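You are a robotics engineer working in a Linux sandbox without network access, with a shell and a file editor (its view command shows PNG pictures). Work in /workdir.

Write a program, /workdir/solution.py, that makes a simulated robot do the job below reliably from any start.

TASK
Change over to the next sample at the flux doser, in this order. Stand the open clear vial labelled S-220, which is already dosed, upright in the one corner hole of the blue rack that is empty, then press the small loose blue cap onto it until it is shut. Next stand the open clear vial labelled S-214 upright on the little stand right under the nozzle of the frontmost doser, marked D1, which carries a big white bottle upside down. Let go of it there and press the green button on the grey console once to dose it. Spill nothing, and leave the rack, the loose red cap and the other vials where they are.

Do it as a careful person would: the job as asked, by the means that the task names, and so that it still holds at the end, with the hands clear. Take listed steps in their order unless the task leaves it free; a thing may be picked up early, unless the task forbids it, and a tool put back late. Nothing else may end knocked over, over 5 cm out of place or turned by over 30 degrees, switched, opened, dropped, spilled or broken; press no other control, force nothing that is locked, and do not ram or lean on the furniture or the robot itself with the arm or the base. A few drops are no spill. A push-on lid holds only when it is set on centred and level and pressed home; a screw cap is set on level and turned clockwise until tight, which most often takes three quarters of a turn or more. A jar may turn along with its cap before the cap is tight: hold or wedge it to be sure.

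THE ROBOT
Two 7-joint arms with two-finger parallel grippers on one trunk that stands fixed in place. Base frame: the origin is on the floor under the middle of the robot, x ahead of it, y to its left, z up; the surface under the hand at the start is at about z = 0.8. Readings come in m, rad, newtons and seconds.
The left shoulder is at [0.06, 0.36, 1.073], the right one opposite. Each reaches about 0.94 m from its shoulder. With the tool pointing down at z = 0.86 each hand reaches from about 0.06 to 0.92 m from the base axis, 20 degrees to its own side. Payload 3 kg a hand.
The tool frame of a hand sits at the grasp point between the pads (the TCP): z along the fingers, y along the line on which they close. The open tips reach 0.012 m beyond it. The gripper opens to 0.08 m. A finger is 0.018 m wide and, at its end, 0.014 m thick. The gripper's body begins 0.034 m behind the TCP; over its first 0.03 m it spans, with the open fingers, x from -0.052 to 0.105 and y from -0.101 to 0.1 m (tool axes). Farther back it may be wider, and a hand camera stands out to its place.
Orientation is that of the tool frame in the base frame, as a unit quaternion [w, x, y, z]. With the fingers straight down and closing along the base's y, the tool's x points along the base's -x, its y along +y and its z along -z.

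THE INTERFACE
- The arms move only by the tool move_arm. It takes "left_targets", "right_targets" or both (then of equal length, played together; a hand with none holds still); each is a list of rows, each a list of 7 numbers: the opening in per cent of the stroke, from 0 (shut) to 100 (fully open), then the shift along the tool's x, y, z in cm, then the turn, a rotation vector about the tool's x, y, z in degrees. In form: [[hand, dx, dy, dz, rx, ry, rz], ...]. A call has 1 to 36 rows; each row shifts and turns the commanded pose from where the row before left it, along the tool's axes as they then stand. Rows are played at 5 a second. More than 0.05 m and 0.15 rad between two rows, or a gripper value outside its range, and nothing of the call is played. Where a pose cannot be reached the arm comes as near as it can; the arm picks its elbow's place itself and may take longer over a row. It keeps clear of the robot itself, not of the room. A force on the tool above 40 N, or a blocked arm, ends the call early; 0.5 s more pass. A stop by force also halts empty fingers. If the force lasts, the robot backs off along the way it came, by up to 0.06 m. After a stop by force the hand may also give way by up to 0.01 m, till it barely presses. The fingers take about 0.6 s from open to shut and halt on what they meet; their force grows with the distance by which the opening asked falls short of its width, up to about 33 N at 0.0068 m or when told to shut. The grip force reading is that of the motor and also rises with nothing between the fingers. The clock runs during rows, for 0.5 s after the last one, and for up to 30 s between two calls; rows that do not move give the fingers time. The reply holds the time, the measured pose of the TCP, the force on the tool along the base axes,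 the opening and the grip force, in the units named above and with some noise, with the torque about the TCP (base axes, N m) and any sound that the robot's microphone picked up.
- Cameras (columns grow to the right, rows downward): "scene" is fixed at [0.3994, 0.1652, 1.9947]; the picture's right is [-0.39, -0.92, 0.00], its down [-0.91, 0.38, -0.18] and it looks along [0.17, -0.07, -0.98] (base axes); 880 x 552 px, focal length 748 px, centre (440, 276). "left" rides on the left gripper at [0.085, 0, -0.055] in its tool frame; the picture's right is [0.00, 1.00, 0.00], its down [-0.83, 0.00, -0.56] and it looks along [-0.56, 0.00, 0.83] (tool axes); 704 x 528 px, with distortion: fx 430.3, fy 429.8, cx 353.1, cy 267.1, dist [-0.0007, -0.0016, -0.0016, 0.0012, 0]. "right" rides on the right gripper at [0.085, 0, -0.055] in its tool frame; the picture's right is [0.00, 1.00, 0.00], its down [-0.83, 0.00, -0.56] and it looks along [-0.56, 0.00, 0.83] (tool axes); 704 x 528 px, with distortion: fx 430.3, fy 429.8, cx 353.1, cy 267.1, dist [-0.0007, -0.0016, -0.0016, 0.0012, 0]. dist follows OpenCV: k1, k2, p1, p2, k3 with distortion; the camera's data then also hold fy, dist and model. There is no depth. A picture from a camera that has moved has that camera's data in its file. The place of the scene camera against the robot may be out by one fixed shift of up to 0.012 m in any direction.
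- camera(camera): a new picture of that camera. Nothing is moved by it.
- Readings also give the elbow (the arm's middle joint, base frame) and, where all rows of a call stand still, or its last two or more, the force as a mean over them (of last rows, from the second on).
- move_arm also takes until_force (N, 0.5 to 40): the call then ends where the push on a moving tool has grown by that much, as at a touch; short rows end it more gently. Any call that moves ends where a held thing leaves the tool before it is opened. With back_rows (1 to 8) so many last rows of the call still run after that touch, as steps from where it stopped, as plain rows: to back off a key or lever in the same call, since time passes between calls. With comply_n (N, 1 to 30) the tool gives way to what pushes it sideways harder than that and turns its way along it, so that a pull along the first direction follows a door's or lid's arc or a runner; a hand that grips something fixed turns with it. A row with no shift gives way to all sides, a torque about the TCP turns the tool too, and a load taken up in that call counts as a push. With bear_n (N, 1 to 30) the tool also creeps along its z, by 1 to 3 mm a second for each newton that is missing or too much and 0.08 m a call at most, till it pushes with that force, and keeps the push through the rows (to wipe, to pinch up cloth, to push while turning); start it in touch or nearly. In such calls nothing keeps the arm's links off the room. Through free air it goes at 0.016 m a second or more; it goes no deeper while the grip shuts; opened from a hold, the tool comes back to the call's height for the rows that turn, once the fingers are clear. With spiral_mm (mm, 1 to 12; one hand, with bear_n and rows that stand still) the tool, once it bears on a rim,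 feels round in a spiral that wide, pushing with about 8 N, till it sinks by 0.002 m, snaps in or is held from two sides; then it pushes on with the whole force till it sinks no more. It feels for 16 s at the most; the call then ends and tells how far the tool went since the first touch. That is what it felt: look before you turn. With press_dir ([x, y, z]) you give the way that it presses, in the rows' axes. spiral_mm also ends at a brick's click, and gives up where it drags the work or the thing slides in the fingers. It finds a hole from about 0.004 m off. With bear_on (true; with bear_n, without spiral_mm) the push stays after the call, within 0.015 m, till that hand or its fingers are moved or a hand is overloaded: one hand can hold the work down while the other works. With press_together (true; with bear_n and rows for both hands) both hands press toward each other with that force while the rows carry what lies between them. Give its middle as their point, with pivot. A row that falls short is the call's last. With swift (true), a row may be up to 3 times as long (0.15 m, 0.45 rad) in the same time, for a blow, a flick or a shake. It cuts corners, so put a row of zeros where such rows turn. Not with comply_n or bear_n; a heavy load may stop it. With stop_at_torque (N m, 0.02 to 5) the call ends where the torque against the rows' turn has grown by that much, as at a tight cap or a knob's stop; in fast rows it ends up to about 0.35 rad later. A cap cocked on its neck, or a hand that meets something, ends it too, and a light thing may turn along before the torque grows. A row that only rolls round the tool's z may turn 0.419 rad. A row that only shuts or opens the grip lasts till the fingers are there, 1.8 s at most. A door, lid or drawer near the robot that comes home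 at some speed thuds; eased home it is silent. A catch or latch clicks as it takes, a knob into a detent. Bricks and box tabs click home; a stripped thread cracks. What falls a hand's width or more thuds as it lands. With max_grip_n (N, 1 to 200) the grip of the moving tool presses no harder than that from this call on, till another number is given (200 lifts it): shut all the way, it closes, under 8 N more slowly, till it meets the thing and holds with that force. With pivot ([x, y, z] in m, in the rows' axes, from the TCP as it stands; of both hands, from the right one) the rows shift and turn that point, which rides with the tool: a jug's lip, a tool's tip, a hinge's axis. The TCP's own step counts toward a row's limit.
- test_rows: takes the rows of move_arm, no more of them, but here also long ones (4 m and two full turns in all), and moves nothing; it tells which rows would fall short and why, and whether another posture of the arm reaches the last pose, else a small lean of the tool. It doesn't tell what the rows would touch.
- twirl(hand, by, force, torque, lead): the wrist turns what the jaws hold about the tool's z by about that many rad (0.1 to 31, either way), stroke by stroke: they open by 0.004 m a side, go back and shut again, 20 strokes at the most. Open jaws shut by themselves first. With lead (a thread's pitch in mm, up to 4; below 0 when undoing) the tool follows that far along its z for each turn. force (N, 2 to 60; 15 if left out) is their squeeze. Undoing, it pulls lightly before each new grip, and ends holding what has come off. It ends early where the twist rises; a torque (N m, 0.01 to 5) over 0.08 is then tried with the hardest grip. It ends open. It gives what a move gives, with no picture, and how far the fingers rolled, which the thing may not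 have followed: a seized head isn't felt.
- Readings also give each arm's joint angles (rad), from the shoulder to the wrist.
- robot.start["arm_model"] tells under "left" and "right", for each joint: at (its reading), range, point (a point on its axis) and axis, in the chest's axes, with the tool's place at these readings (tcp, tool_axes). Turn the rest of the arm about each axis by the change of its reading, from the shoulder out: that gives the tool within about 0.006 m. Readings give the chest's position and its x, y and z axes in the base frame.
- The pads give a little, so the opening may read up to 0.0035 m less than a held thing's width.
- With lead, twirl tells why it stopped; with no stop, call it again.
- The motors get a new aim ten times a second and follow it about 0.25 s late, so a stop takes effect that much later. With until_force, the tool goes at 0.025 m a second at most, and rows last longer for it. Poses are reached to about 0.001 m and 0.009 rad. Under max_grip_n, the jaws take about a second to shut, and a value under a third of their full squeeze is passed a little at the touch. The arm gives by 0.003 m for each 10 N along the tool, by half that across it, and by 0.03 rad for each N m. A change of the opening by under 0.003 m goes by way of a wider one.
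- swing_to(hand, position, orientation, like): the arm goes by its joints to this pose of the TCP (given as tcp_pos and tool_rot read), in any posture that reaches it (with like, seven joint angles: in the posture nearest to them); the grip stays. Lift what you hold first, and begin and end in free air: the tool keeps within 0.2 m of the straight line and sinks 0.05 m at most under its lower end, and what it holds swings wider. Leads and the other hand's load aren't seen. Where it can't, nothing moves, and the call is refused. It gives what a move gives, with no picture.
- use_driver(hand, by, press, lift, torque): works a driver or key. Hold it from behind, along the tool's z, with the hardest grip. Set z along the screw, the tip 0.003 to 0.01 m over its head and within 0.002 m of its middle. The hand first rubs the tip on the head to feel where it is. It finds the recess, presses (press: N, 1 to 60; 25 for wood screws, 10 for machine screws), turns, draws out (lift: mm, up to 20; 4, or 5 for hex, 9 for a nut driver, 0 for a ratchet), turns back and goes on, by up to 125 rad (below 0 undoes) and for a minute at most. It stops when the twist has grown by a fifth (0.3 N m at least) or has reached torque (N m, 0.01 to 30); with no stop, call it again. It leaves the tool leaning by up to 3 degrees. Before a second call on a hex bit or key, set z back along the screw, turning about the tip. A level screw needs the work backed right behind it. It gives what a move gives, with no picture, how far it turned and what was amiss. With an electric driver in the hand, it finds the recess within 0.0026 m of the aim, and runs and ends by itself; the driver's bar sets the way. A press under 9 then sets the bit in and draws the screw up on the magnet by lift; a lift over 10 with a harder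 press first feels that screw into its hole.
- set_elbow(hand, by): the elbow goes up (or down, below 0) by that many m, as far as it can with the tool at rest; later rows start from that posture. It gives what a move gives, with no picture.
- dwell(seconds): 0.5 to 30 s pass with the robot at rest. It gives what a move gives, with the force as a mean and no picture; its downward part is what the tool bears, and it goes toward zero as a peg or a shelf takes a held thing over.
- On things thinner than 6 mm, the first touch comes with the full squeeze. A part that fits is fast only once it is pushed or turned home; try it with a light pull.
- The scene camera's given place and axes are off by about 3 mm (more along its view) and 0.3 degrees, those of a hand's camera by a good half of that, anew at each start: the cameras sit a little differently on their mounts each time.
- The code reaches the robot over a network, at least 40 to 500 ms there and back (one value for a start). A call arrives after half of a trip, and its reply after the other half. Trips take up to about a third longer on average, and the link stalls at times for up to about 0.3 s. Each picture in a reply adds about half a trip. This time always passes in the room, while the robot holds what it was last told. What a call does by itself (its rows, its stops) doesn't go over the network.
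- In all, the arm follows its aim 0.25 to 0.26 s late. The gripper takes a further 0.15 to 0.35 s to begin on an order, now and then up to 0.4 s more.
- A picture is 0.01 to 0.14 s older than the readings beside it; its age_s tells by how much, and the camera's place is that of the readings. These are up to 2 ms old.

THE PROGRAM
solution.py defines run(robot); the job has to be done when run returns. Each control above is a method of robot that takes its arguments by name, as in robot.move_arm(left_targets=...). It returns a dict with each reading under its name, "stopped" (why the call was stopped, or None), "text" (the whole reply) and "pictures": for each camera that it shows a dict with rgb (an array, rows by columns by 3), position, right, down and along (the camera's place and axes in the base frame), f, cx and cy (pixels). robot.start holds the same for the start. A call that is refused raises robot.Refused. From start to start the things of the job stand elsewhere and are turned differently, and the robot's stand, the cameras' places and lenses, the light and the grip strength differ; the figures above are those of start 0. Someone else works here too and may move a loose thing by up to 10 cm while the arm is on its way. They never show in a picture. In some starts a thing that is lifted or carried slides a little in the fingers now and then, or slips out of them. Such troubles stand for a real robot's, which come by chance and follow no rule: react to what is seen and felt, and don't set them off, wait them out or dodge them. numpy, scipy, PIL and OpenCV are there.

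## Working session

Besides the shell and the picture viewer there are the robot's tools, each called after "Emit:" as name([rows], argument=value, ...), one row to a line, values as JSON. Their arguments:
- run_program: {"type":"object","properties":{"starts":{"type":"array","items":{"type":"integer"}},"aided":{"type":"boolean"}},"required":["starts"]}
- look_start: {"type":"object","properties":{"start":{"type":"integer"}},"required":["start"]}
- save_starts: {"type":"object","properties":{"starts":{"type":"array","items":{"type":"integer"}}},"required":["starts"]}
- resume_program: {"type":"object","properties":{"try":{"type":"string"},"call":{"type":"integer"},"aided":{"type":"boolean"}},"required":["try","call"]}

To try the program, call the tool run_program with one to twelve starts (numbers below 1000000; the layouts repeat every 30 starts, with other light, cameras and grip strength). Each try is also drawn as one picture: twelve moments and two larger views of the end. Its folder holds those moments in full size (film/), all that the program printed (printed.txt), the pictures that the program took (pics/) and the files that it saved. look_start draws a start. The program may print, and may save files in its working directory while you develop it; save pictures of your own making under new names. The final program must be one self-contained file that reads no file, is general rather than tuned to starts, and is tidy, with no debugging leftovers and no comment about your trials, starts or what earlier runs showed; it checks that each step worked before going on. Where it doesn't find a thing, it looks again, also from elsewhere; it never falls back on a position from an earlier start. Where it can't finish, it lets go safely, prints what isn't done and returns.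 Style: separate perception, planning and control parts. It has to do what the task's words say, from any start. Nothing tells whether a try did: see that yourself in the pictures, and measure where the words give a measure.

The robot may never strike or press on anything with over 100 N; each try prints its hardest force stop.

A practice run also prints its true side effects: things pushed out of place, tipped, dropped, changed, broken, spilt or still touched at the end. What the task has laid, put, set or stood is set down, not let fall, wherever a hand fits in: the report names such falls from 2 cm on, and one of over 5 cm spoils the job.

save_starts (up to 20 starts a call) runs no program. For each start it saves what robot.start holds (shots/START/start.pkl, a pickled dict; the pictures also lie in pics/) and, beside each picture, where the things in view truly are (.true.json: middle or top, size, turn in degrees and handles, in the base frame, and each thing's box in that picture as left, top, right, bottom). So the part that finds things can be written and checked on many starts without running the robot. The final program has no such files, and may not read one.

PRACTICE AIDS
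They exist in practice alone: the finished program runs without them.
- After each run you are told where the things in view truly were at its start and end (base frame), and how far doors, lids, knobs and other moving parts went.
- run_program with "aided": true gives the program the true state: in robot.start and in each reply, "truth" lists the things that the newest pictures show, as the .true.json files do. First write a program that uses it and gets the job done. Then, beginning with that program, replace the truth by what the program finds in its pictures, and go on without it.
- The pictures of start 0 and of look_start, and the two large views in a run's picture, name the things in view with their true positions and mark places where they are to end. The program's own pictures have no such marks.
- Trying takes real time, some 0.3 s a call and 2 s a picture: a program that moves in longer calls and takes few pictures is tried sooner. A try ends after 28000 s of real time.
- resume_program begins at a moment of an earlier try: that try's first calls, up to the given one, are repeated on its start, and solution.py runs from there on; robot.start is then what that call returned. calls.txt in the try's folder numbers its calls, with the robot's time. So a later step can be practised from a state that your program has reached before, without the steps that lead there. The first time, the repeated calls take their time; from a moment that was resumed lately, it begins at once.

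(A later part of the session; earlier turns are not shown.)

View /workdir/pics/end034.png

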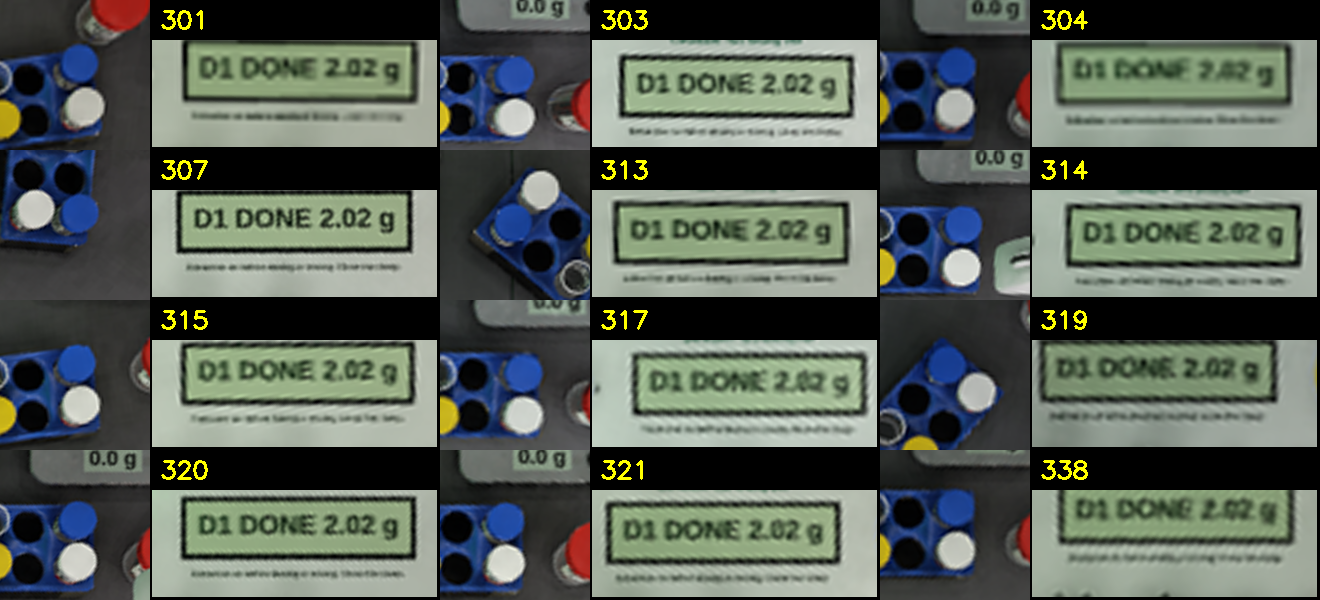

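View /workdir/pics/ev034.png

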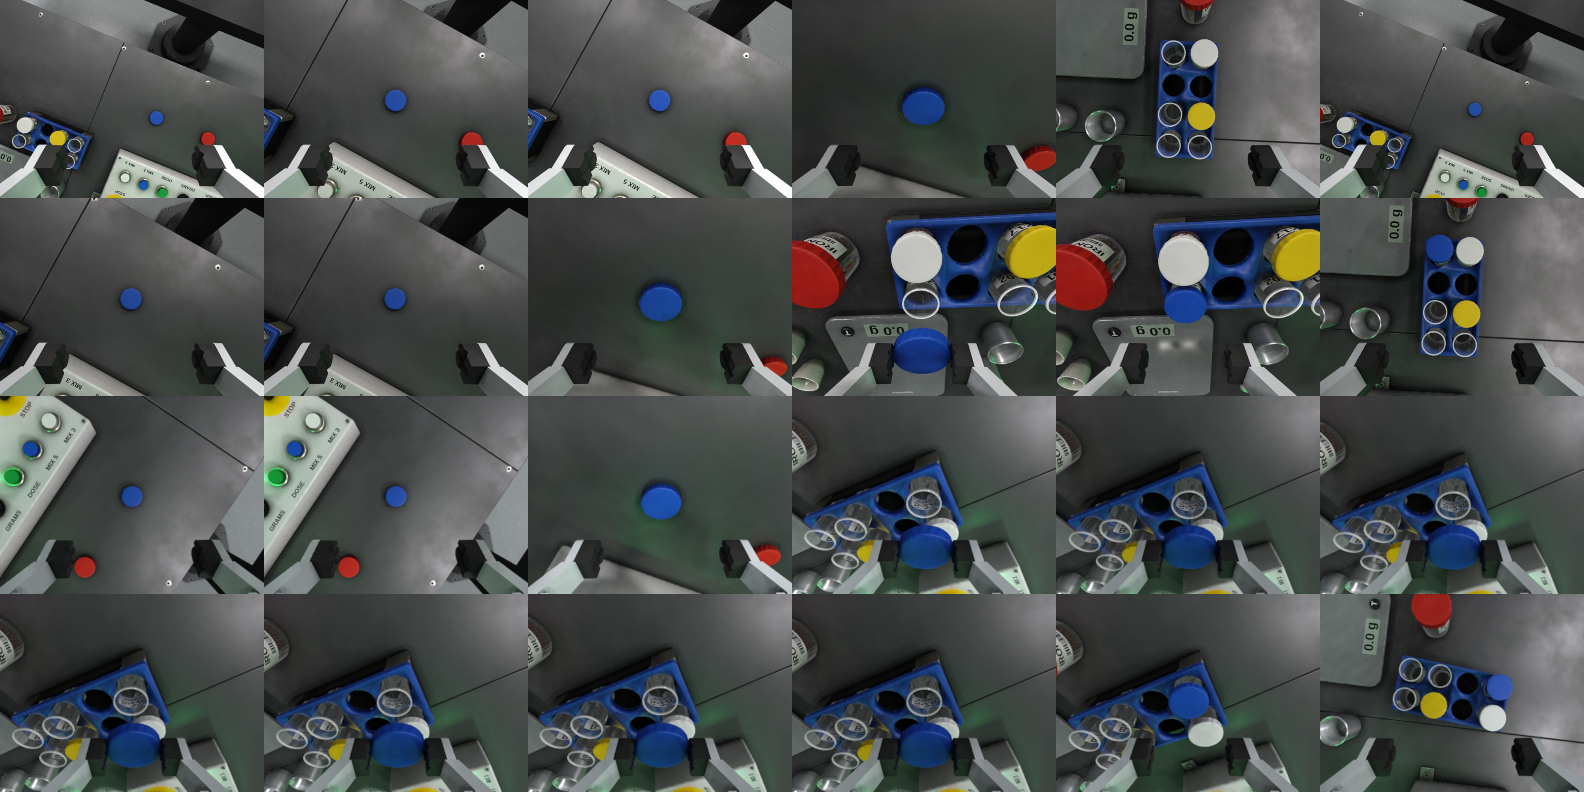

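Emit:
run_program(starts=[330,332,335,339,341,352,354,356,357,358])

```text
start 330: the program ran to its end; ended at 302 s after 121 calls; force stops 0; side effects: none; picture: runs/035_start330/film.png
truly, at the start (base frame, m): dosed sample vial middle [0.442, -0.095, 0.831], turned -150.0 degrees; corner blue rack well top [0.702, -0.248, 0.804], turned -90.0 degrees; sample vial middle [0.66, -0.122, 0.835], turned -90.0 degrees; first doser stand top [0.906, 0.37, 0.995], turned -90.0 degrees; dose button middle [0.729, 0.072, 0.856], slid to -0.0 (shut 0.0, open 0.004); vial cap middle [0.66, -0.248, 0.865], turned -90.0 degrees; jar lid middle [0.674, -0.34, 0.859], turned -90.0 degrees; vial cap middle [0.66, -0.164, 0.865], turned -90.0 degrees; jar lid middle [0.674, -0.425, 0.859], turned -90.0 degrees; rejected sample vial middle [0.66, -0.248, 0.835], turned -90.0 degrees; iron ore jar middle [0.674, -0.34, 0.831], turned -90.0 degrees; sample vial middle [0.66, -0.164, 0.835], turned -90.0 degrees; small vial rack middle [0.681, -0.185, 0.821], turned -90.0 degrees; blank vial middle [0.702, -0.164, 0.835], turned -90.0 degrees; extraction switch middle [0.729, 0.26, 0.86], turned to 60.0 degrees (shut 0.0, open 60.0); limestone jar middle [0.674, -0.425, 0.831], turned -90.0 degrees
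truly, at the end (base frame, m): dosed sample vial middle [0.702, -0.248, 0.835], turned -175.0 degrees; sample vial middle [0.906, 0.369, 1.026], turned -60.0 degrees; first doser stand top [0.906, 0.37, 0.995], turned -90.0 degrees; dose button middle [0.729, 0.072, 0.856], slid to -0.0 (shut 0.0, open 0.004); jar lid middle [0.674, -0.34, 0.859], turned -90.0 degrees; vial cap middle [0.66, -0.248, 0.865], turned -90.0 degrees; jar lid middle [0.674, -0.425, 0.859], turned -90.0 degrees; iron ore jar middle [0.674, -0.34, 0.831], turned -90.0 degrees; rejected sample vial middle [0.66, -0.248, 0.835], turned -90.0 degrees; vial cap middle [0.57, 0.15, 0.804], turned -90.0 degrees; vial cap middle [0.702, -0.248, 0.865], turned -116.0 degrees; limestone jar middle [0.674, -0.425, 0.831], turned -90.0 degrees; vial cap middle [0.66, -0.164, 0.865], turned -90.0 degrees; extraction switch middle [0.729, 0.26, 0.86], turned to 60.0 degrees (shut 0.0, open 60.0); doser dial middle [0.729, 0.192, 0.86], turned to 0.0 degrees (shut 0.0, open 135.0); reset switch middle [0.721, 0.328, 0.86], turned to 60.0 degrees (shut 0.0, open 60.0)
truly, parts that move: dose button slides from 0 (shut) to 4 (open) mm: -0 at the start, -0 to 3.4 on the way, -0 at the end; extraction switch turns from 0 (shut) to 60 (open) degrees: 60 at the start, 60 to 60 on the way, 60 at the end; front mixer button slides from 0 (shut) to 4 (open) mm: -0 at the start, -0 to -0 on the way, -0 at the end; grams dial turns from 0 (shut) to 100 (open) degrees: 0 at the start, 0 to 0 on the way, 0 at the end; rear mixer button slides from 0 (shut) to 4 (open) mm: -0 at the start, -0 to -0 on the way, -0 at the end; emergency stop button slides from 0 (shut) to 8 (open) mm: 0 at the start, 0 to 0 on the way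, 0 at the end; doser dial turns from 0 (shut) to 135 (open) degrees: 0 at the start, 0 to 0 on the way, 0 at the end; main switch turns from 0 (shut) to 90 (open) degrees: 90 at the start, 90 to 90 on the way, 90 at the end
Done.

start 332: the program ran to its end; ended at 313 s after 126 calls; force stops 0; side effects: none; picture: runs/035_start332/film.png
truly, at the start (base frame, m): dosed sample vial middle [0.559, -0.111, 0.831], turned 89.0 degrees; corner blue rack well top [0.731, -0.249, 0.804], turned -68.0 degrees; sample vial middle [0.645, -0.147, 0.835], turned -68.0 degrees; first doser stand top [0.856, 0.37, 0.995], turned -90.0 degrees; dose button middle [0.679, 0.072, 0.856], slid to -0.0 (shut 0.0, open 0.004); front mixer cup middle [0.632, 0.483, 1.206], turned to 0.0 degrees (shut 0.0, open 360.0); front mixer clamp middle [0.621, 0.484, 1.268], turned to 0.0 degrees (shut 0.0, open 155.0); vial cap middle [0.692, -0.264, 0.865], turned -68.0 degrees; vial cap middle [0.661, -0.186, 0.865], turned -68.0 degrees; extraction switch middle [0.679, 0.26, 0.86], turned to 60.0 degrees (shut 0.0, open 60.0); reset switch middle [0.671, 0.328, 0.86], turned to 60.0 degrees (shut 0.0, open 60.0); doser dial middle [0.679, 0.192, 0.86], turned to 0.0 degrees (shut 0.0, open 135.0); jar lid middle [0.73, -0.34, 0.859], turned -90.0 degrees; grams dial middle [0.679, 0.128, 0.86], turned to 0.0 degrees (shut 0.0, open 100.0); vial cap middle [0.52, 0.15, 0.804], turned -90.0 degrees; rejected sample vial middle [0.692, -0.264, 0.835], turned -68.0 degrees
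truly, at the end (base frame, m): dosed sample vial middle [0.73, -0.25, 0.835], turned 73.0 degrees; corner blue rack well top [0.731, -0.249, 0.804], turned -68.0 degrees; sample vial middle [0.855, 0.37, 1.026], turned -59.0 degrees; first doser stand top [0.856, 0.37, 0.995], turned -90.0 degrees; dose button middle [0.679, 0.072, 0.856], slid to -0.0 (shut 0.0, open 0.004); front mixer cup middle [0.632, 0.483, 1.206], turned to 0.0 degrees (shut 0.0, open 360.0); front mixer clamp middle [0.621, 0.484, 1.268], turned to 0.0 degrees (shut 0.0, open 155.0); vial cap middle [0.52, 0.15, 0.804], turned -90.0 degrees; extraction switch middle [0.679, 0.26, 0.86], turned to 60.0 degrees (shut 0.0, open 60.0); doser dial middle [0.679, 0.192, 0.86], turned to 0.0 degrees (shut 0.0, open 135.0); reset switch middle [0.671, 0.328, 0.86], turned to 60.0 degrees (shut 0.0, open 60.0); vial cap middle [0.692, -0.264, 0.865], turned -68.0 degrees; vial cap middle [0.661, -0.186, 0.865], turned -68.0 degrees; grams dial middle [0.679, 0.128, 0.86], turned to 0.0 degrees (shut 0.0, open 100.0); rejected sample vial middle [0.692, -0.264, 0.835], turned -68.0 degrees; jar lid middle [0.73, -0.34, 0.859], turned -90.0 degrees
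truly, parts that move: dose button slides from 0 (shut) to 4 (open) mm: -0 at the start, -0 to 3.4 on the way, -0 at the end; front mixer cup turns from 0 (shut) to 360 (open) degrees: 0 at the start, 0 to 0 on the way, 0 at the end; front mixer clamp turns from 0 (shut) to 155 (open) degrees: 0 at the start, 0 to 0 on the way, 0 at the end; extraction switch turns from 0 (shut) to 60 (open) degrees: 60 at the start, 60 to 60 on the way, 60 at the end; reset switch turns from 0 (shut) to 60 (open) degrees: 60 at the start, 60 to 60 on the way, 60 at the end; doser dial turns from 0 (shut) to 135 (open) degrees: 0 at the start, 0 to 0 on the way, 0 at the end; grams dial turns from 0 (shut) to 100 (open) degrees: 0 at the start, 0 to 0 on the way, 0 at the end; front mixer button slides from 0 (shut) to 4 (open) mm: -0 at the start, -0 to -0 on the way, -0 at the end
Done.

start 335: the program ran to its end; ended at 333 s after 142 calls; force stops 0; side effects: none; picture: runs/035_start335/film.png
truly, at the start (base frame, m): dosed sample vial middle [0.55, -0.082, 0.831], turned -102.0 degrees; corner blue rack well top [0.679, -0.248, 0.804], turned -90.0 degrees; sample vial middle [0.637, -0.122, 0.835], turned -90.0 degrees; first doser stand top [0.906, 0.369, 0.995], turned -90.0 degrees; dose button middle [0.729, 0.072, 0.856], slid to -0.0 (shut 0.0, open 0.004); front mixer clamp middle [0.671, 0.484, 1.268], turned to 0.0 degrees (shut 0.0, open 155.0); front mixer cup middle [0.682, 0.483, 1.206], turned to 0.0 degrees (shut 0.0, open 360.0); dosing cap middle [0.906, 0.369, 1.286], turned -90.0 degrees; vial cap middle [0.637, -0.164, 0.865], turned -90.0 degrees; vial cap middle [0.637, -0.248, 0.865], turned -90.0 degrees; flux bottle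 middle [0.906, 0.369, 1.431], turned -90.0 degrees; jar lid middle [0.651, -0.34, 0.859], turned -90.0 degrees; sample vial middle [0.637, -0.164, 0.835], turned -90.0 degrees; extraction switch middle [0.729, 0.26, 0.86], turned to 60.0 degrees (shut 0.0, open 60.0); rejected sample vial middle [0.637, -0.248, 0.835], turned -90.0 degrees; doser dial middle [0.729, 0.192, 0.86], turned to 0.0 degrees (shut 0.0, open 135.0)
truly, at the end (base frame, m): dosed sample vial middle [0.679, -0.248, 0.835], turned -121.0 degrees; corner blue rack well top [0.679, -0.248, 0.804], turned -90.0 degrees; sample vial middle [0.908, 0.369, 1.026], turned -60.0 degrees; first doser stand top [0.906, 0.369, 0.995], turned -90.0 degrees; dose button middle [0.729, 0.072, 0.856], slid to -0.0 (shut 0.0, open 0.004); front mixer cup middle [0.682, 0.483, 1.206], turned to 0.0 degrees (shut 0.0, open 360.0); jar lid middle [0.651, -0.34, 0.859], turned -90.0 degrees; vial cap middle [0.637, -0.248, 0.865], turned -90.0 degrees; front mixer clamp middle [0.671, 0.484, 1.268], turned to 0.0 degrees (shut 0.0, open 155.0); jar lid middle [0.651, -0.425, 0.859], turned -90.0 degrees; iron ore jar middle [0.651, -0.34, 0.831], turned -90.0 degrees; rejected sample vial middle [0.637, -0.248, 0.835], turned -90.0 degrees; vial cap middle [0.679, -0.248, 0.865], turned -118.0 degrees; limestone jar middle [0.651, -0.425, 0.831], turned -90.0 degrees; vial cap middle [0.637, -0.164, 0.865], turned -90.0 degrees; vial cap middle [0.57, 0.15, 0.804], turned -90.0 degrees
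truly, parts that move: dose button slides from 0 (shut) to 4 (open) mm: -0 at the start, -0 to 3.5 on the way, -0 at the end; front mixer clamp turns from 0 (shut) to 155 (open) degrees: 0 at the start, 0 to 0 on the way, 0 at the end; front mixer cup turns from 0 (shut) to 360 (open) degrees: 0 at the start, 0 to 0 on the way, 0 at the end; extraction switch turns from 0 (shut) to 60 (open) degrees: 60 at the start, 60 to 60 on the way, 60 at the end; doser dial turns from 0 (shut) to 135 (open) degrees: 0 at the start, 0 to 0 on the way, 0 at the end; front mixer button slides from 0 (shut) to 4 (open) mm: -0 at the start, -0 to -0 on the way, -0 at the end; grams dial turns from 0 (shut) to 100 (open) degrees: 0 at the start, 0 to 0 on the way, 0 at the end; rear mixer button slides from 0 (shut) to 4 (open) mm: -0 at the start, -0 to -0 on the way, -0 at the end
Done.

start 339: the program ran to its end; ended at 293 s after 133 calls; force stops 0; side effects: none; picture: runs/035_start339/film.png
truly, at the start (base frame, m): dosed sample vial middle [0.456, -0.14, 0.831], turned 125.0 degrees; corner blue rack well top [0.608, -0.248, 0.804], turned -90.0 degrees; sample vial middle [0.566, -0.122, 0.835], turned -90.0 degrees; first doser stand top [0.906, 0.369, 0.995], turned -90.0 degrees; dose button middle [0.729, 0.072, 0.856], slid to -0.0 (shut 0.0, open 0.004); front mixer cup middle [0.682, 0.483, 1.206], turned to 0.0 degrees (shut 0.0, open 360.0); front mixer clamp middle [0.671, 0.484, 1.268], turned to 0.0 degrees (shut 0.0, open 155.0); extraction switch middle [0.729, 0.26, 0.86], turned to 60.0 degrees (shut 0.0, open 60.0); reset switch middle [0.721, 0.328, 0.86], turned to 60.0 degrees (shut 0.0, open 60.0); doser dial middle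 [0.729, 0.192, 0.86], turned to 0.0 degrees (shut 0.0, open 135.0); vial cap middle [0.566, -0.248, 0.865], turned -90.0 degrees; jar lid middle [0.58, -0.34, 0.859], turned -90.0 degrees; vial cap middle [0.566, -0.164, 0.865], turned -90.0 degrees; grams dial middle [0.729, 0.128, 0.86], turned to 0.0 degrees (shut 0.0, open 100.0); main switch middle [0.81, 0.26, 0.859], turned to 90.0 degrees (shut 0.0, open 90.0); jar lid middle [0.58, -0.425, 0.859], turned -90.0 degrees
truly, at the end (base frame, m): dosed sample vial middle [0.609, -0.249, 0.835], turned 108.0 degrees; corner blue rack well top [0.608, -0.248, 0.804], turned -90.0 degrees; sample vial middle [0.905, 0.369, 1.026], turned -59.0 degrees; first doser stand top [0.906, 0.369, 0.995], turned -90.0 degrees; dose button middle [0.729, 0.072, 0.856], slid to -0.0 (shut 0.0, open 0.004); jar lid middle [0.58, -0.34, 0.859], turned -90.0 degrees; vial cap middle [0.566, -0.248, 0.865], turned -90.0 degrees; jar lid middle [0.58, -0.425, 0.859], turned -90.0 degrees; iron ore jar middle [0.58, -0.34, 0.831], turned -90.0 degrees; vial cap middle [0.609, -0.249, 0.865], turned -116.0 degrees; rejected sample vial middle [0.566, -0.248, 0.835], turned -90.0 degrees; limestone jar middle [0.58, -0.425, 0.831], turned -90.0 degrees; vial cap middle [0.566, -0.164, 0.865], turned -90.0 degrees; front mixer cup middle [0.682, 0.483, 1.206], turned to 0.0 degrees (shut 0.0, open 360.0); front mixer clamp middle [0.671, 0.484, 1.268], turned to 0.0 degrees (shut 0.0, open 155.0); sample vial middle [0.566, -0.164, 0.835], turned -90.0 degrees
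truly, parts that move: dose button slides from 0 (shut) to 4 (open) mm: -0 at the start, -0 to 3.5 on the way, -0 at the end; front mixer cup turns from 0 (shut) to 360 (open) degrees: 0 at the start, 0 to 0 on the way, 0 at the end; front mixer clamp turns from 0 (shut) to 155 (open) degrees: 0 at the start, 0 to 0 on the way, 0 at the end; extraction switch turns from 0 (shut) to 60 (open) degrees: 60 at the start, 60 to 60 on the way, 60 at the end; reset switch turns from 0 (shut) to 60 (open) degrees: 60 at the start, 60 to 60 on the way, 60 at the end; doser dial turns from 0 (shut) to 135 (open) degrees: 0 at the start, 0 to 0 on the way, 0 at the end; grams dial turns from 0 (shut) to 100 (open) degrees: 0 at the start, 0 to 0 on the way, 0 at the end; main switch turns from 0 (shut) to 90 (open) degrees: 90 at the start, 90 to 90 on the way, 90 at the end
Done.

start 341: the program ran to its end; ended at 285 s after 131 calls; force stops 0; side effects: none; picture: runs/035_start341/film.png
truly, at the start (base frame, m): dosed sample vial middle [0.469, -0.038, 0.831], turned -174.0 degrees; corner blue rack well top [0.655, -0.248, 0.804], turned -90.0 degrees; sample vial middle [0.613, -0.122, 0.835], turned -90.0 degrees; first doser stand top [0.906, 0.369, 0.995], turned -90.0 degrees; dose button middle [0.729, 0.072, 0.856], slid to -0.0 (shut 0.0, open 0.004); front mixer cup middle [0.682, 0.483, 1.206], turned to 0.0 degrees (shut 0.0, open 360.0); front mixer clamp middle [0.671, 0.484, 1.268], turned to 0.0 degrees (shut 0.0, open 155.0); vial cap middle [0.613, -0.164, 0.865], turned -90.0 degrees; vial cap middle [0.613, -0.248, 0.865], turned -90.0 degrees; extraction switch middle [0.729, 0.26, 0.86], turned to 60.0 degrees (shut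 0.0, open 60.0); doser dial middle [0.729, 0.192, 0.86], turned to 0.0 degrees (shut 0.0, open 135.0); reset switch middle [0.721, 0.328, 0.86], turned to 60.0 degrees (shut 0.0, open 60.0); grams dial middle [0.729, 0.128, 0.86], turned to 0.0 degrees (shut 0.0, open 100.0); jar lid middle [0.627, -0.34, 0.859], turned -90.0 degrees; sample vial middle [0.613, -0.164, 0.835], turned -90.0 degrees; rejected sample vial middle [0.613, -0.248, 0.835], turned -90.0 degrees
truly, at the end (base frame, m): dosed sample vial middle [0.656, -0.248, 0.835], turned 157.0 degrees; sample vial middle [0.907, 0.37, 1.026], turned -59.0 degrees; first doser stand top [0.906, 0.369, 0.995], turned -90.0 degrees; dose button middle [0.729, 0.072, 0.856], slid to -0.0 (shut 0.0, open 0.004); jar lid middle [0.627, -0.34, 0.859], turned -90.0 degrees; vial cap middle [0.613, -0.248, 0.865], turned -90.0 degrees; jar lid middle [0.627, -0.425, 0.859], turned -90.0 degrees; front mixer cup middle [0.682, 0.483, 1.206], turned to 0.0 degrees (shut 0.0, open 360.0); iron ore jar middle [0.627, -0.34, 0.831], turned -90.0 degrees; rejected sample vial middle [0.613, -0.248, 0.835], turned -90.0 degrees; front mixer clamp middle [0.671, 0.484, 1.268], turned to 0.0 degrees (shut 0.0, open 155.0); vial cap middle [0.656, -0.248, 0.865], turned -117.0 degrees; limestone jar middle [0.627, -0.425, 0.831], turned -90.0 degrees; vial cap middle [0.613, -0.164, 0.865], turned -90.0 degrees; vial cap middle [0.57, 0.15, 0.804], turned -90.0 degrees; sample vial middle [0.613, -0.164, 0.835], turned -90.0 degrees
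truly, parts that move: dose button slides from 0 (shut) to 4 (open) mm: -0 at the start, -0 to 3.5 on the way, -0 at the end; front mixer cup turns from 0 (shut) to 360 (open) degrees: 0 at the start, 0 to 0 on the way, 0 at the end; front mixer clamp turns from 0 (shut) to 155 (open) degrees: 0 at the start, 0 to 0 on the way, 0 at the end; extraction switch turns from 0 (shut) to 60 (open) degrees: 60 at the start, 60 to 60 on the way, 60 at the end; doser dial turns from 0 (shut) to 135 (open) degrees: 0 at the start, 0 to 0 on the way, 0 at the end; reset switch turns from 0 (shut) to 60 (open) degrees: 60 at the start, 60 to 60 on the way, 60 at the end; grams dial turns from 0 (shut) to 100 (open) degrees: 0 at the start, 0 to 0 on the way, 0 at the end; front mixer button slides from 0 (shut) to 4 (open) mm: -0 at the start, -0 to -0 on the way, -0 at the end
Done.

start 352: the program ran to its end; ended at 322 s after 126 calls; force stops 0; side effects: none; picture: runs/035_start352/film.png
truly, at the start (base frame, m): dosed sample vial middle [0.539, -0.091, 0.831], turned 70.0 degrees; corner blue rack well top [0.687, -0.348, 0.804], turned -90.0 degrees; sample vial middle [0.645, -0.222, 0.835], turned -90.0 degrees; first doser stand top [0.956, 0.269, 0.995], turned -90.0 degrees; dose button middle [0.779, -0.028, 0.856], slid to -0.0 (shut 0.0, open 0.004); front mixer clamp middle [0.721, 0.384, 1.268], turned to 0.0 degrees (shut 0.0, open 155.0); front mixer cup middle [0.732, 0.383, 1.206], turned to 0.0 degrees (shut 0.0, open 360.0); vial cap middle [0.645, -0.264, 0.865], turned -90.0 degrees; vial cap middle [0.645, -0.348, 0.865], turned -90.0 degrees; sample vial middle [0.645, -0.264, 0.835], turned -90.0 degrees; rejected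 sample vial middle [0.645, -0.348, 0.835], turned -90.0 degrees; blank vial middle [0.687, -0.222, 0.835], turned -90.0 degrees; blank vial middle [0.687, -0.264, 0.835], turned -90.0 degrees; small vial rack middle [0.666, -0.285, 0.821], turned -90.0 degrees; jar lid middle [0.659, -0.44, 0.859], turned -90.0 degrees; vial cap middle [0.62, -0.1, 0.804], turned -90.0 degrees
truly, at the end (base frame, m): dosed sample vial middle [0.686, -0.348, 0.835], turned 41.0 degrees; corner blue rack well top [0.687, -0.348, 0.804], turned -90.0 degrees; sample vial middle [0.955, 0.269, 1.026], turned 35.0 degrees; first doser stand top [0.956, 0.269, 0.995], turned -90.0 degrees; dose button middle [0.779, -0.028, 0.856], slid to -0.0 (shut 0.0, open 0.004); vial cap middle [0.645, -0.348, 0.865], turned -90.0 degrees; vial cap middle [0.645, -0.264, 0.865], turned -90.0 degrees; jar lid middle [0.659, -0.44, 0.859], turned -90.0 degrees; rejected sample vial middle [0.645, -0.348, 0.835], turned -90.0 degrees; vial cap middle [0.686, -0.348, 0.865], turned -122.0 degrees; sample vial middle [0.645, -0.264, 0.835], turned -90.0 degrees; front mixer cup middle [0.732, 0.383, 1.206], turned to 0.0 degrees (shut 0.0, open 360.0); iron ore jar middle [0.659, -0.44, 0.831], turned -90.0 degrees; front mixer clamp middle [0.721, 0.384, 1.268], turned to 0.0 degrees (shut 0.0, open 155.0); small vial rack middle [0.666, -0.285, 0.821], turned -90.0 degrees; jar lid middle [0.659, -0.525, 0.859], turned -90.0 degrees
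truly, parts that move: dose button slides from 0 (shut) to 4 (open) mm: -0 at the start, -0 to 3.6 on the way, -0 at the end; front mixer clamp turns from 0 (shut) to 155 (open) degrees: 0 at the start, 0 to 0 on the way, 0 at the end; front mixer cup turns from 0 (shut) to 360 (open) degrees: 0 at the start, 0 to 0 on the way, 0 at the end; grams dial turns from 0 (shut) to 100 (open) degrees: 0 at the start, 0 to 0 on the way, 0 at the end; front mixer button slides from 0 (shut) to 4 (open) mm: -0 at the start, -0 to -0 on the way, -0 at the end; rear mixer button slides from 0 (shut) to 4 (open) mm: -0 at the start, -0 to -0 on the way, -0 at the end; doser dial turns from 0 (shut) to 135 (open) degrees: 0 at the start, 0 to 0 on the way, 0 at the end; emergency stop button slides from 0 (shut) to 8 (open) mm: 0 at the start, 0 to 0 on the way, 0 at the end
Done.

start 354: the program ran to its end; ended at 324 s after 144 calls; force stops 0; side effects: none; picture: runs/035_start354/film.png
truly, at the start (base frame, m): dosed sample vial middle [0.422, -0.137, 0.831], turned 44.0 degrees; corner blue rack well top [0.62, -0.298, 0.804], turned -90.0 degrees; sample vial middle [0.578, -0.172, 0.835], turned -90.0 degrees; first doser stand top [0.856, 0.32, 0.995], turned -90.0 degrees; dose button middle [0.679, 0.022, 0.856], slid to -0.0 (shut 0.0, open 0.004); front mixer cup middle [0.632, 0.433, 1.206], turned to 0.0 degrees (shut 0.0, open 360.0); front mixer clamp middle [0.621, 0.434, 1.268], turned to 0.0 degrees (shut 0.0, open 155.0); dosing cap middle [0.856, 0.32, 1.286], turned -90.0 degrees; extraction switch middle [0.679, 0.21, 0.86], turned to 60.0 degrees (shut 0.0, open 60.0); doser dial middle [0.679, 0.142, 0.86], turned to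 0.0 degrees (shut 0.0, open 135.0); reset switch middle [0.671, 0.278, 0.86], turned to 60.0 degrees (shut 0.0, open 60.0); grams dial middle [0.679, 0.078, 0.86], turned to 0.0 degrees (shut 0.0, open 100.0); flux bottle middle [0.856, 0.32, 1.431], turned -90.0 degrees; main switch middle [0.76, 0.21, 0.859], turned to 90.0 degrees (shut 0.0, open 90.0); vial cap middle [0.578, -0.298, 0.865], turned -90.0 degrees; vial cap middle [0.578, -0.214, 0.865], turned -90.0 degrees
truly, at the end (base frame, m): dosed sample vial middle [0.62, -0.298, 0.835], turned 18.0 degrees; corner blue rack well top [0.62, -0.298, 0.804], turned -90.0 degrees; sample vial middle [0.856, 0.32, 1.026], turned -61.0 degrees; first doser stand top [0.856, 0.32, 0.995], turned -90.0 degrees; dose button middle [0.679, 0.022, 0.856], slid to -0.0 (shut 0.0, open 0.004); vial cap middle [0.578, -0.298, 0.865], turned -90.0 degrees; jar lid middle [0.592, -0.39, 0.859], turned -90.0 degrees; front mixer cup middle [0.632, 0.433, 1.206], turned to 0.0 degrees (shut 0.0, open 360.0); vial cap middle [0.62, -0.298, 0.865], turned -118.0 degrees; vial cap middle [0.578, -0.214, 0.865], turned -90.0 degrees; front mixer clamp middle [0.621, 0.434, 1.268], turned to 0.0 degrees (shut 0.0, open 155.0); rejected sample vial middle [0.578, -0.298, 0.835], turned -90.0 degrees; jar lid middle [0.592, -0.475, 0.859], turned -90.0 degrees; iron ore jar middle [0.592, -0.39, 0.831], turned -90.0 degrees; sample vial middle [0.578, -0.214, 0.835], turned -90.0 degrees; limestone jar middle [0.592, -0.475, 0.831], turned -90.0 degrees
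truly, parts that move: dose button slides from 0 (shut) to 4 (open) mm: -0 at the start, -0 to 3.3 on the way, -0 at the end; front mixer cup turns from 0 (shut) to 360 (open) degrees: 0 at the start, 0 to 0 on the way, 0 at the end; front mixer clamp turns from 0 (shut) to 155 (open) degrees: 0 at the start, 0 to 0 on the way, 0 at the end; extraction switch turns from 0 (shut) to 60 (open) degrees: 60 at the start, 60 to 60 on the way, 60 at the end; doser dial turns from 0 (shut) to 135 (open) degrees: 0 at the start, 0 to 0 on the way, 0 at the end; reset switch turns from 0 (shut) to 60 (open) degrees: 60 at the start, 60 to 60 on the way, 60 at the end; grams dial turns from 0 (shut) to 100 (open) degrees: 0 at the start, 0 to 0 on the way, 0 at the end; main switch turns from 0 (shut) to 90 (open) degrees: 90 at the start, 90 to 90 on the way, 90 at the end
Done.

start 356: the program ran to its end; ended at 280 s after 123 calls; force stops 0; side effects: none; picture: runs/035_start356/film.png
truly, at the start (base frame, m): dosed sample vial middle [0.315, -0.167, 0.831], turned -178.0 degrees; corner blue rack well top [0.518, -0.348, 0.804], turned -90.0 degrees; sample vial middle [0.476, -0.222, 0.835], turned -90.0 degrees; first doser stand top [0.756, 0.269, 0.995], turned -90.0 degrees; dose button middle [0.579, -0.028, 0.856], slid to -0.0 (shut 0.0, open 0.004); front mixer cup middle [0.532, 0.383, 1.206], turned to 0.0 degrees (shut 0.0, open 360.0); front mixer clamp middle [0.521, 0.384, 1.268], turned to 0.0 degrees (shut 0.0, open 155.0); dosing cap middle [0.756, 0.269, 1.286], turned -90.0 degrees; flux bottle middle [0.756, 0.269, 1.431], turned -90.0 degrees; extraction switch middle [0.579, 0.16, 0.86], turned to 60.0 degrees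 (shut 0.0, open 60.0); reset switch middle [0.571, 0.228, 0.86], turned to 60.0 degrees (shut 0.0, open 60.0); doser dial middle [0.579, 0.092, 0.86], turned to 0.0 degrees (shut 0.0, open 135.0); vial cap middle [0.476, -0.264, 0.865], turned -90.0 degrees; vial cap middle [0.476, -0.348, 0.865], turned -90.0 degrees; grams dial middle [0.579, 0.028, 0.86], turned to 0.0 degrees (shut 0.0, open 100.0); main switch middle [0.66, 0.16, 0.859], turned to 90.0 degrees (shut 0.0, open 90.0)
truly, at the end (base frame, m): dosed sample vial middle [0.517, -0.348, 0.835], turned 146.0 degrees; corner blue rack well top [0.518, -0.348, 0.804], turned -90.0 degrees; sample vial middle [0.755, 0.269, 1.026], turned 35.0 degrees; first doser stand top [0.756, 0.269, 0.995], turned -90.0 degrees; dose button middle [0.579, -0.028, 0.856], slid to -0.0 (shut 0.0, open 0.004); vial cap middle [0.476, -0.348, 0.865], turned -90.0 degrees; vial cap middle [0.517, -0.348, 0.865], turned -125.0 degrees; vial cap middle [0.476, -0.264, 0.865], turned -90.0 degrees; front mixer cup middle [0.532, 0.383, 1.206], turned to 0.0 degrees (shut 0.0, open 360.0); jar lid middle [0.49, -0.44, 0.859], turned -90.0 degrees; rejected sample vial middle [0.476, -0.348, 0.835], turned -90.0 degrees; front mixer clamp middle [0.521, 0.384, 1.268], turned to 0.0 degrees (shut 0.0, open 155.0); sample vial middle [0.476, -0.264, 0.835], turned -90.0 degrees; small vial rack middle [0.497, -0.285, 0.821], turned -90.0 degrees; iron ore jar middle [0.49, -0.44, 0.831], turned -90.0 degrees; blank vial middle [0.518, -0.264, 0.835], turned -90.0 degrees
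truly, parts that move: dose button slides from 0 (shut) to 4 (open) mm: -0 at the start, -0 to 3.8 on the way, -0 at the end; front mixer cup turns from 0 (shut) to 360 (open) degrees: 0 at the start, 0 to 0 on the way, 0 at the end; front mixer clamp turns from 0 (shut) to 155 (open) degrees: 0 at the start, 0 to 0 on the way, 0 at the end; extraction switch turns from 0 (shut) to 60 (open) degrees: 60 at the start, 60 to 60 on the way, 60 at the end; reset switch turns from 0 (shut) to 60 (open) degrees: 60 at the start, 60 to 60 on the way, 60 at the end; doser dial turns from 0 (shut) to 135 (open) degrees: 0 at the start, 0 to 0 on the way, 0 at the end; grams dial turns from 0 (shut) to 100 (open) degrees: 0 at the start, 0 to 0 on the way, 0 at the end; main switch turns from 0 (shut) to 90 (open) degrees: 90 at the start, 90 to 90 on the way, 90 at the end
Done.

start 357: the program ran to its end; ended at 309 s after 132 calls; force stops 0; side effects: none; picture: runs/035_start357/film.png
truly, at the start (base frame, m): dosed sample vial middle [0.569, -0.119, 0.831], turned -7.0 degrees; corner blue rack well top [0.824, -0.348, 0.804], turned -90.0 degrees; sample vial middle [0.782, -0.222, 0.835], turned -90.0 degrees; first doser stand top [0.856, 0.269, 0.995], turned -90.0 degrees; dose button middle [0.679, -0.028, 0.856], slid to -0.0 (shut 0.0, open 0.004); dosing cap middle [0.856, 0.269, 1.286], turned -90.0 degrees; flux bottle middle [0.856, 0.269, 1.431], turned -90.0 degrees; vial cap middle [0.782, -0.264, 0.865], turned -90.0 degrees; vial cap middle [0.782, -0.348, 0.865], turned -90.0 degrees; rear mixer button middle [0.679, -0.124, 0.856], slid to -0.0 (shut 0.0, open 0.004); emergency stop button middle [0.76, -0.12, 0.874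], slid to 0.0 (shut 0.0, open 0.008); sample vial middle [0.782, -0.264, 0.835], turned -90.0 degrees; reset switch middle [0.671, 0.228, 0.86], turned to 60.0 degrees (shut 0.0, open 60.0); rejected sample vial middle [0.782, -0.348, 0.835], turned -90.0 degrees; jar lid middle [0.796, -0.44, 0.859], turned -90.0 degrees; extraction switch middle [0.679, 0.16, 0.86], turned to 60.0 degrees (shut 0.0, open 60.0)
truly, at the end (base frame, m): dosed sample vial middle [0.824, -0.35, 0.835], turned -32.0 degrees; corner blue rack well top [0.824, -0.348, 0.804], turned -90.0 degrees; sample vial middle [0.856, 0.271, 1.026], turned 36.0 degrees; first doser stand top [0.856, 0.269, 0.995], turned -90.0 degrees; dose button middle [0.679, -0.028, 0.856], slid to -0.0 (shut 0.0, open 0.004); vial cap middle [0.52, 0.05, 0.804], turned -90.0 degrees; extraction switch middle [0.679, 0.16, 0.86], turned to 60.0 degrees (shut 0.0, open 60.0); doser dial middle [0.679, 0.092, 0.86], turned to 0.0 degrees (shut 0.0, open 135.0); reset switch middle [0.671, 0.228, 0.86], turned to 60.0 degrees (shut 0.0, open 60.0); grams dial middle [0.679, 0.028, 0.86], turned to 0.0 degrees (shut 0.0, open 100.0); main switch middle [0.76, 0.16, 0.859], turned to 90.0 degrees (shut 0.0, open 90.0); rear mixer button middle [0.679, -0.124, 0.856], slid to -0.0 (shut 0.0, open 0.004); front mixer button middle [0.679, -0.076, 0.856], slid to -0.0 (shut 0.0, open 0.004); vial cap middle [0.782, -0.348, 0.865], turned -90.0 degrees; vial cap middle [0.782, -0.264, 0.865], turned -90.0 degrees; dosing cap middle [0.856, 0.269, 1.286], turned -90.0 degrees
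truly, parts that move: dose button slides from 0 (shut) to 4 (open) mm: -0 at the start, -0 to 3.3 on the way, -0 at the end; rear mixer button slides from 0 (shut) to 4 (open) mm: -0 at the start, -0 to -0 on the way, -0 at the end; emergency stop button slides from 0 (shut) to 8 (open) mm: 0 at the start, 0 to 0 on the way, 0 at the end; reset switch turns from 0 (shut) to 60 (open) degrees: 60 at the start, 60 to 60 on the way, 60 at the end; extraction switch turns from 0 (shut) to 60 (open) degrees: 60 at the start, 60 to 60 on the way, 60 at the end; front mixer button slides from 0 (shut) to 4 (open) mm: -0 at the start, -0 to -0 on the way, -0 at the end; grams dial turns from 0 (shut) to 100 (open) degrees: 0 at the start, 0 to 0 on the way, 0 at the end; doser dial turns from 0 (shut) to 135 (open) degrees: 0 at the start, 0 to 0 on the way, 0 at the end
Done.

start 358: the program ran to its end; ended at 322 s after 137 calls; force stops 0; side effects: none; picture: runs/035_start358/film.png
truly, at the start (base frame, m): dosed sample vial middle [0.472, -0.185, 0.831], turned 94.0 degrees; corner blue rack well top [0.664, -0.298, 0.804], turned -90.0 degrees; sample vial middle [0.622, -0.172, 0.835], turned -90.0 degrees; first doser stand top [0.906, 0.32, 0.995], turned -90.0 degrees; dose button middle [0.729, 0.022, 0.856], slid to -0.0 (shut 0.0, open 0.004); front mixer cup middle [0.682, 0.433, 1.206], turned to 0.0 degrees (shut 0.0, open 360.0); vial cap middle [0.622, -0.298, 0.865], turned -90.0 degrees; vial cap middle [0.622, -0.214, 0.865], turned -90.0 degrees; jar lid middle [0.636, -0.39, 0.859], turned -90.0 degrees; rejected sample vial middle [0.622, -0.298, 0.835], turned -90.0 degrees; sample vial middle [0.622, -0.214,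 0.835], turned -90.0 degrees; dosing cap middle [0.906, 0.32, 1.286], turned -90.0 degrees; small vial rack middle [0.643, -0.235, 0.821], turned -90.0 degrees; blank vial middle [0.664, -0.214, 0.835], turned -90.0 degrees; blank vial middle [0.664, -0.172, 0.835], turned -90.0 degrees; iron ore jar middle [0.636, -0.39, 0.831], turned -90.0 degrees
truly, at the end (base frame, m): dosed sample vial middle [0.664, -0.298, 0.835], turned 77.0 degrees; corner blue rack well top [0.664, -0.298, 0.804], turned -90.0 degrees; sample vial middle [0.905, 0.319, 1.026], turned -59.0 degrees; first doser stand top [0.906, 0.32, 0.995], turned -90.0 degrees; dose button middle [0.729, 0.022, 0.856], slid to -0.0 (shut 0.0, open 0.004); vial cap middle [0.622, -0.298, 0.865], turned -90.0 degrees; jar lid middle [0.636, -0.39, 0.859], turned -90.0 degrees; front mixer cup middle [0.682, 0.433, 1.206], turned to 0.0 degrees (shut 0.0, open 360.0); vial cap middle [0.622, -0.214, 0.865], turned -90.0 degrees; rejected sample vial middle [0.622, -0.298, 0.835], turned -90.0 degrees; vial cap middle [0.664, -0.298, 0.865], turned -114.0 degrees; jar lid middle [0.636, -0.475, 0.859], turned -90.0 degrees; iron ore jar middle [0.636, -0.39, 0.831], turned -90.0 degrees; sample vial middle [0.622, -0.214, 0.835], turned -90.0 degrees; vial cap middle [0.57, 0.1, 0.804], turned -90.0 degrees; limestone jar middle [0.636, -0.475, 0.831], turned -90.0 degrees
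truly, parts that move: dose button slides from 0 (shut) to 4 (open) mm: -0 at the start, -0 to 3.3 on the way, -0 at the end; front mixer cup turns from 0 (shut) to 360 (open) degrees: 0 at the start, 0 to 0 on the way, 0 at the end; front mixer button slides from 0 (shut) to 4 (open) mm: -0 at the start, -0 to -0 on the way, -0 at the end; grams dial turns from 0 (shut) to 100 (open) degrees: 0 at the start, 0 to 0 on the way, 0 at the end; rear mixer button slides from 0 (shut) to 4 (open) mm: -0 at the start, -0 to -0 on the way, -0 at the end; emergency stop button slides from 0 (shut) to 8 (open) mm: 0 at the start, 0 to 0 on the way, 0 at the end; doser dial turns from 0 (shut) to 135 (open) degrees: 0 at the start, 0 to 0 on the way, 0 at the end; extraction switch turns from 0 (shut) to 60 (open) degrees: 60 at the start, 60 to 60 on the way, 60 at the end
Done.
```

```bash
cd /workdir && ls runs | tail -12 && ls runs/035_start332 runs/035_start357 && wc -l solution.py && python -c "import ast;ast.parse(open('solution.py').read());print('ok')" && grep -nE "open\(|pickle|truth|imwrite|imread|np\.load|np\.save" solution.py
```

```text
034_start321
034_start338
035_start330
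035_start332
035_start335
035_start339
035_start341
035_start352
035_start354
035_start356
035_start357
035_start358
runs/035_start332:
calls.txt
film
film.png
pics
printed.txt
solution.py

runs/035_start357:
calls.txt
film
film.png
pics
printed.txt
solution.py
1275 solution.py
ok
```

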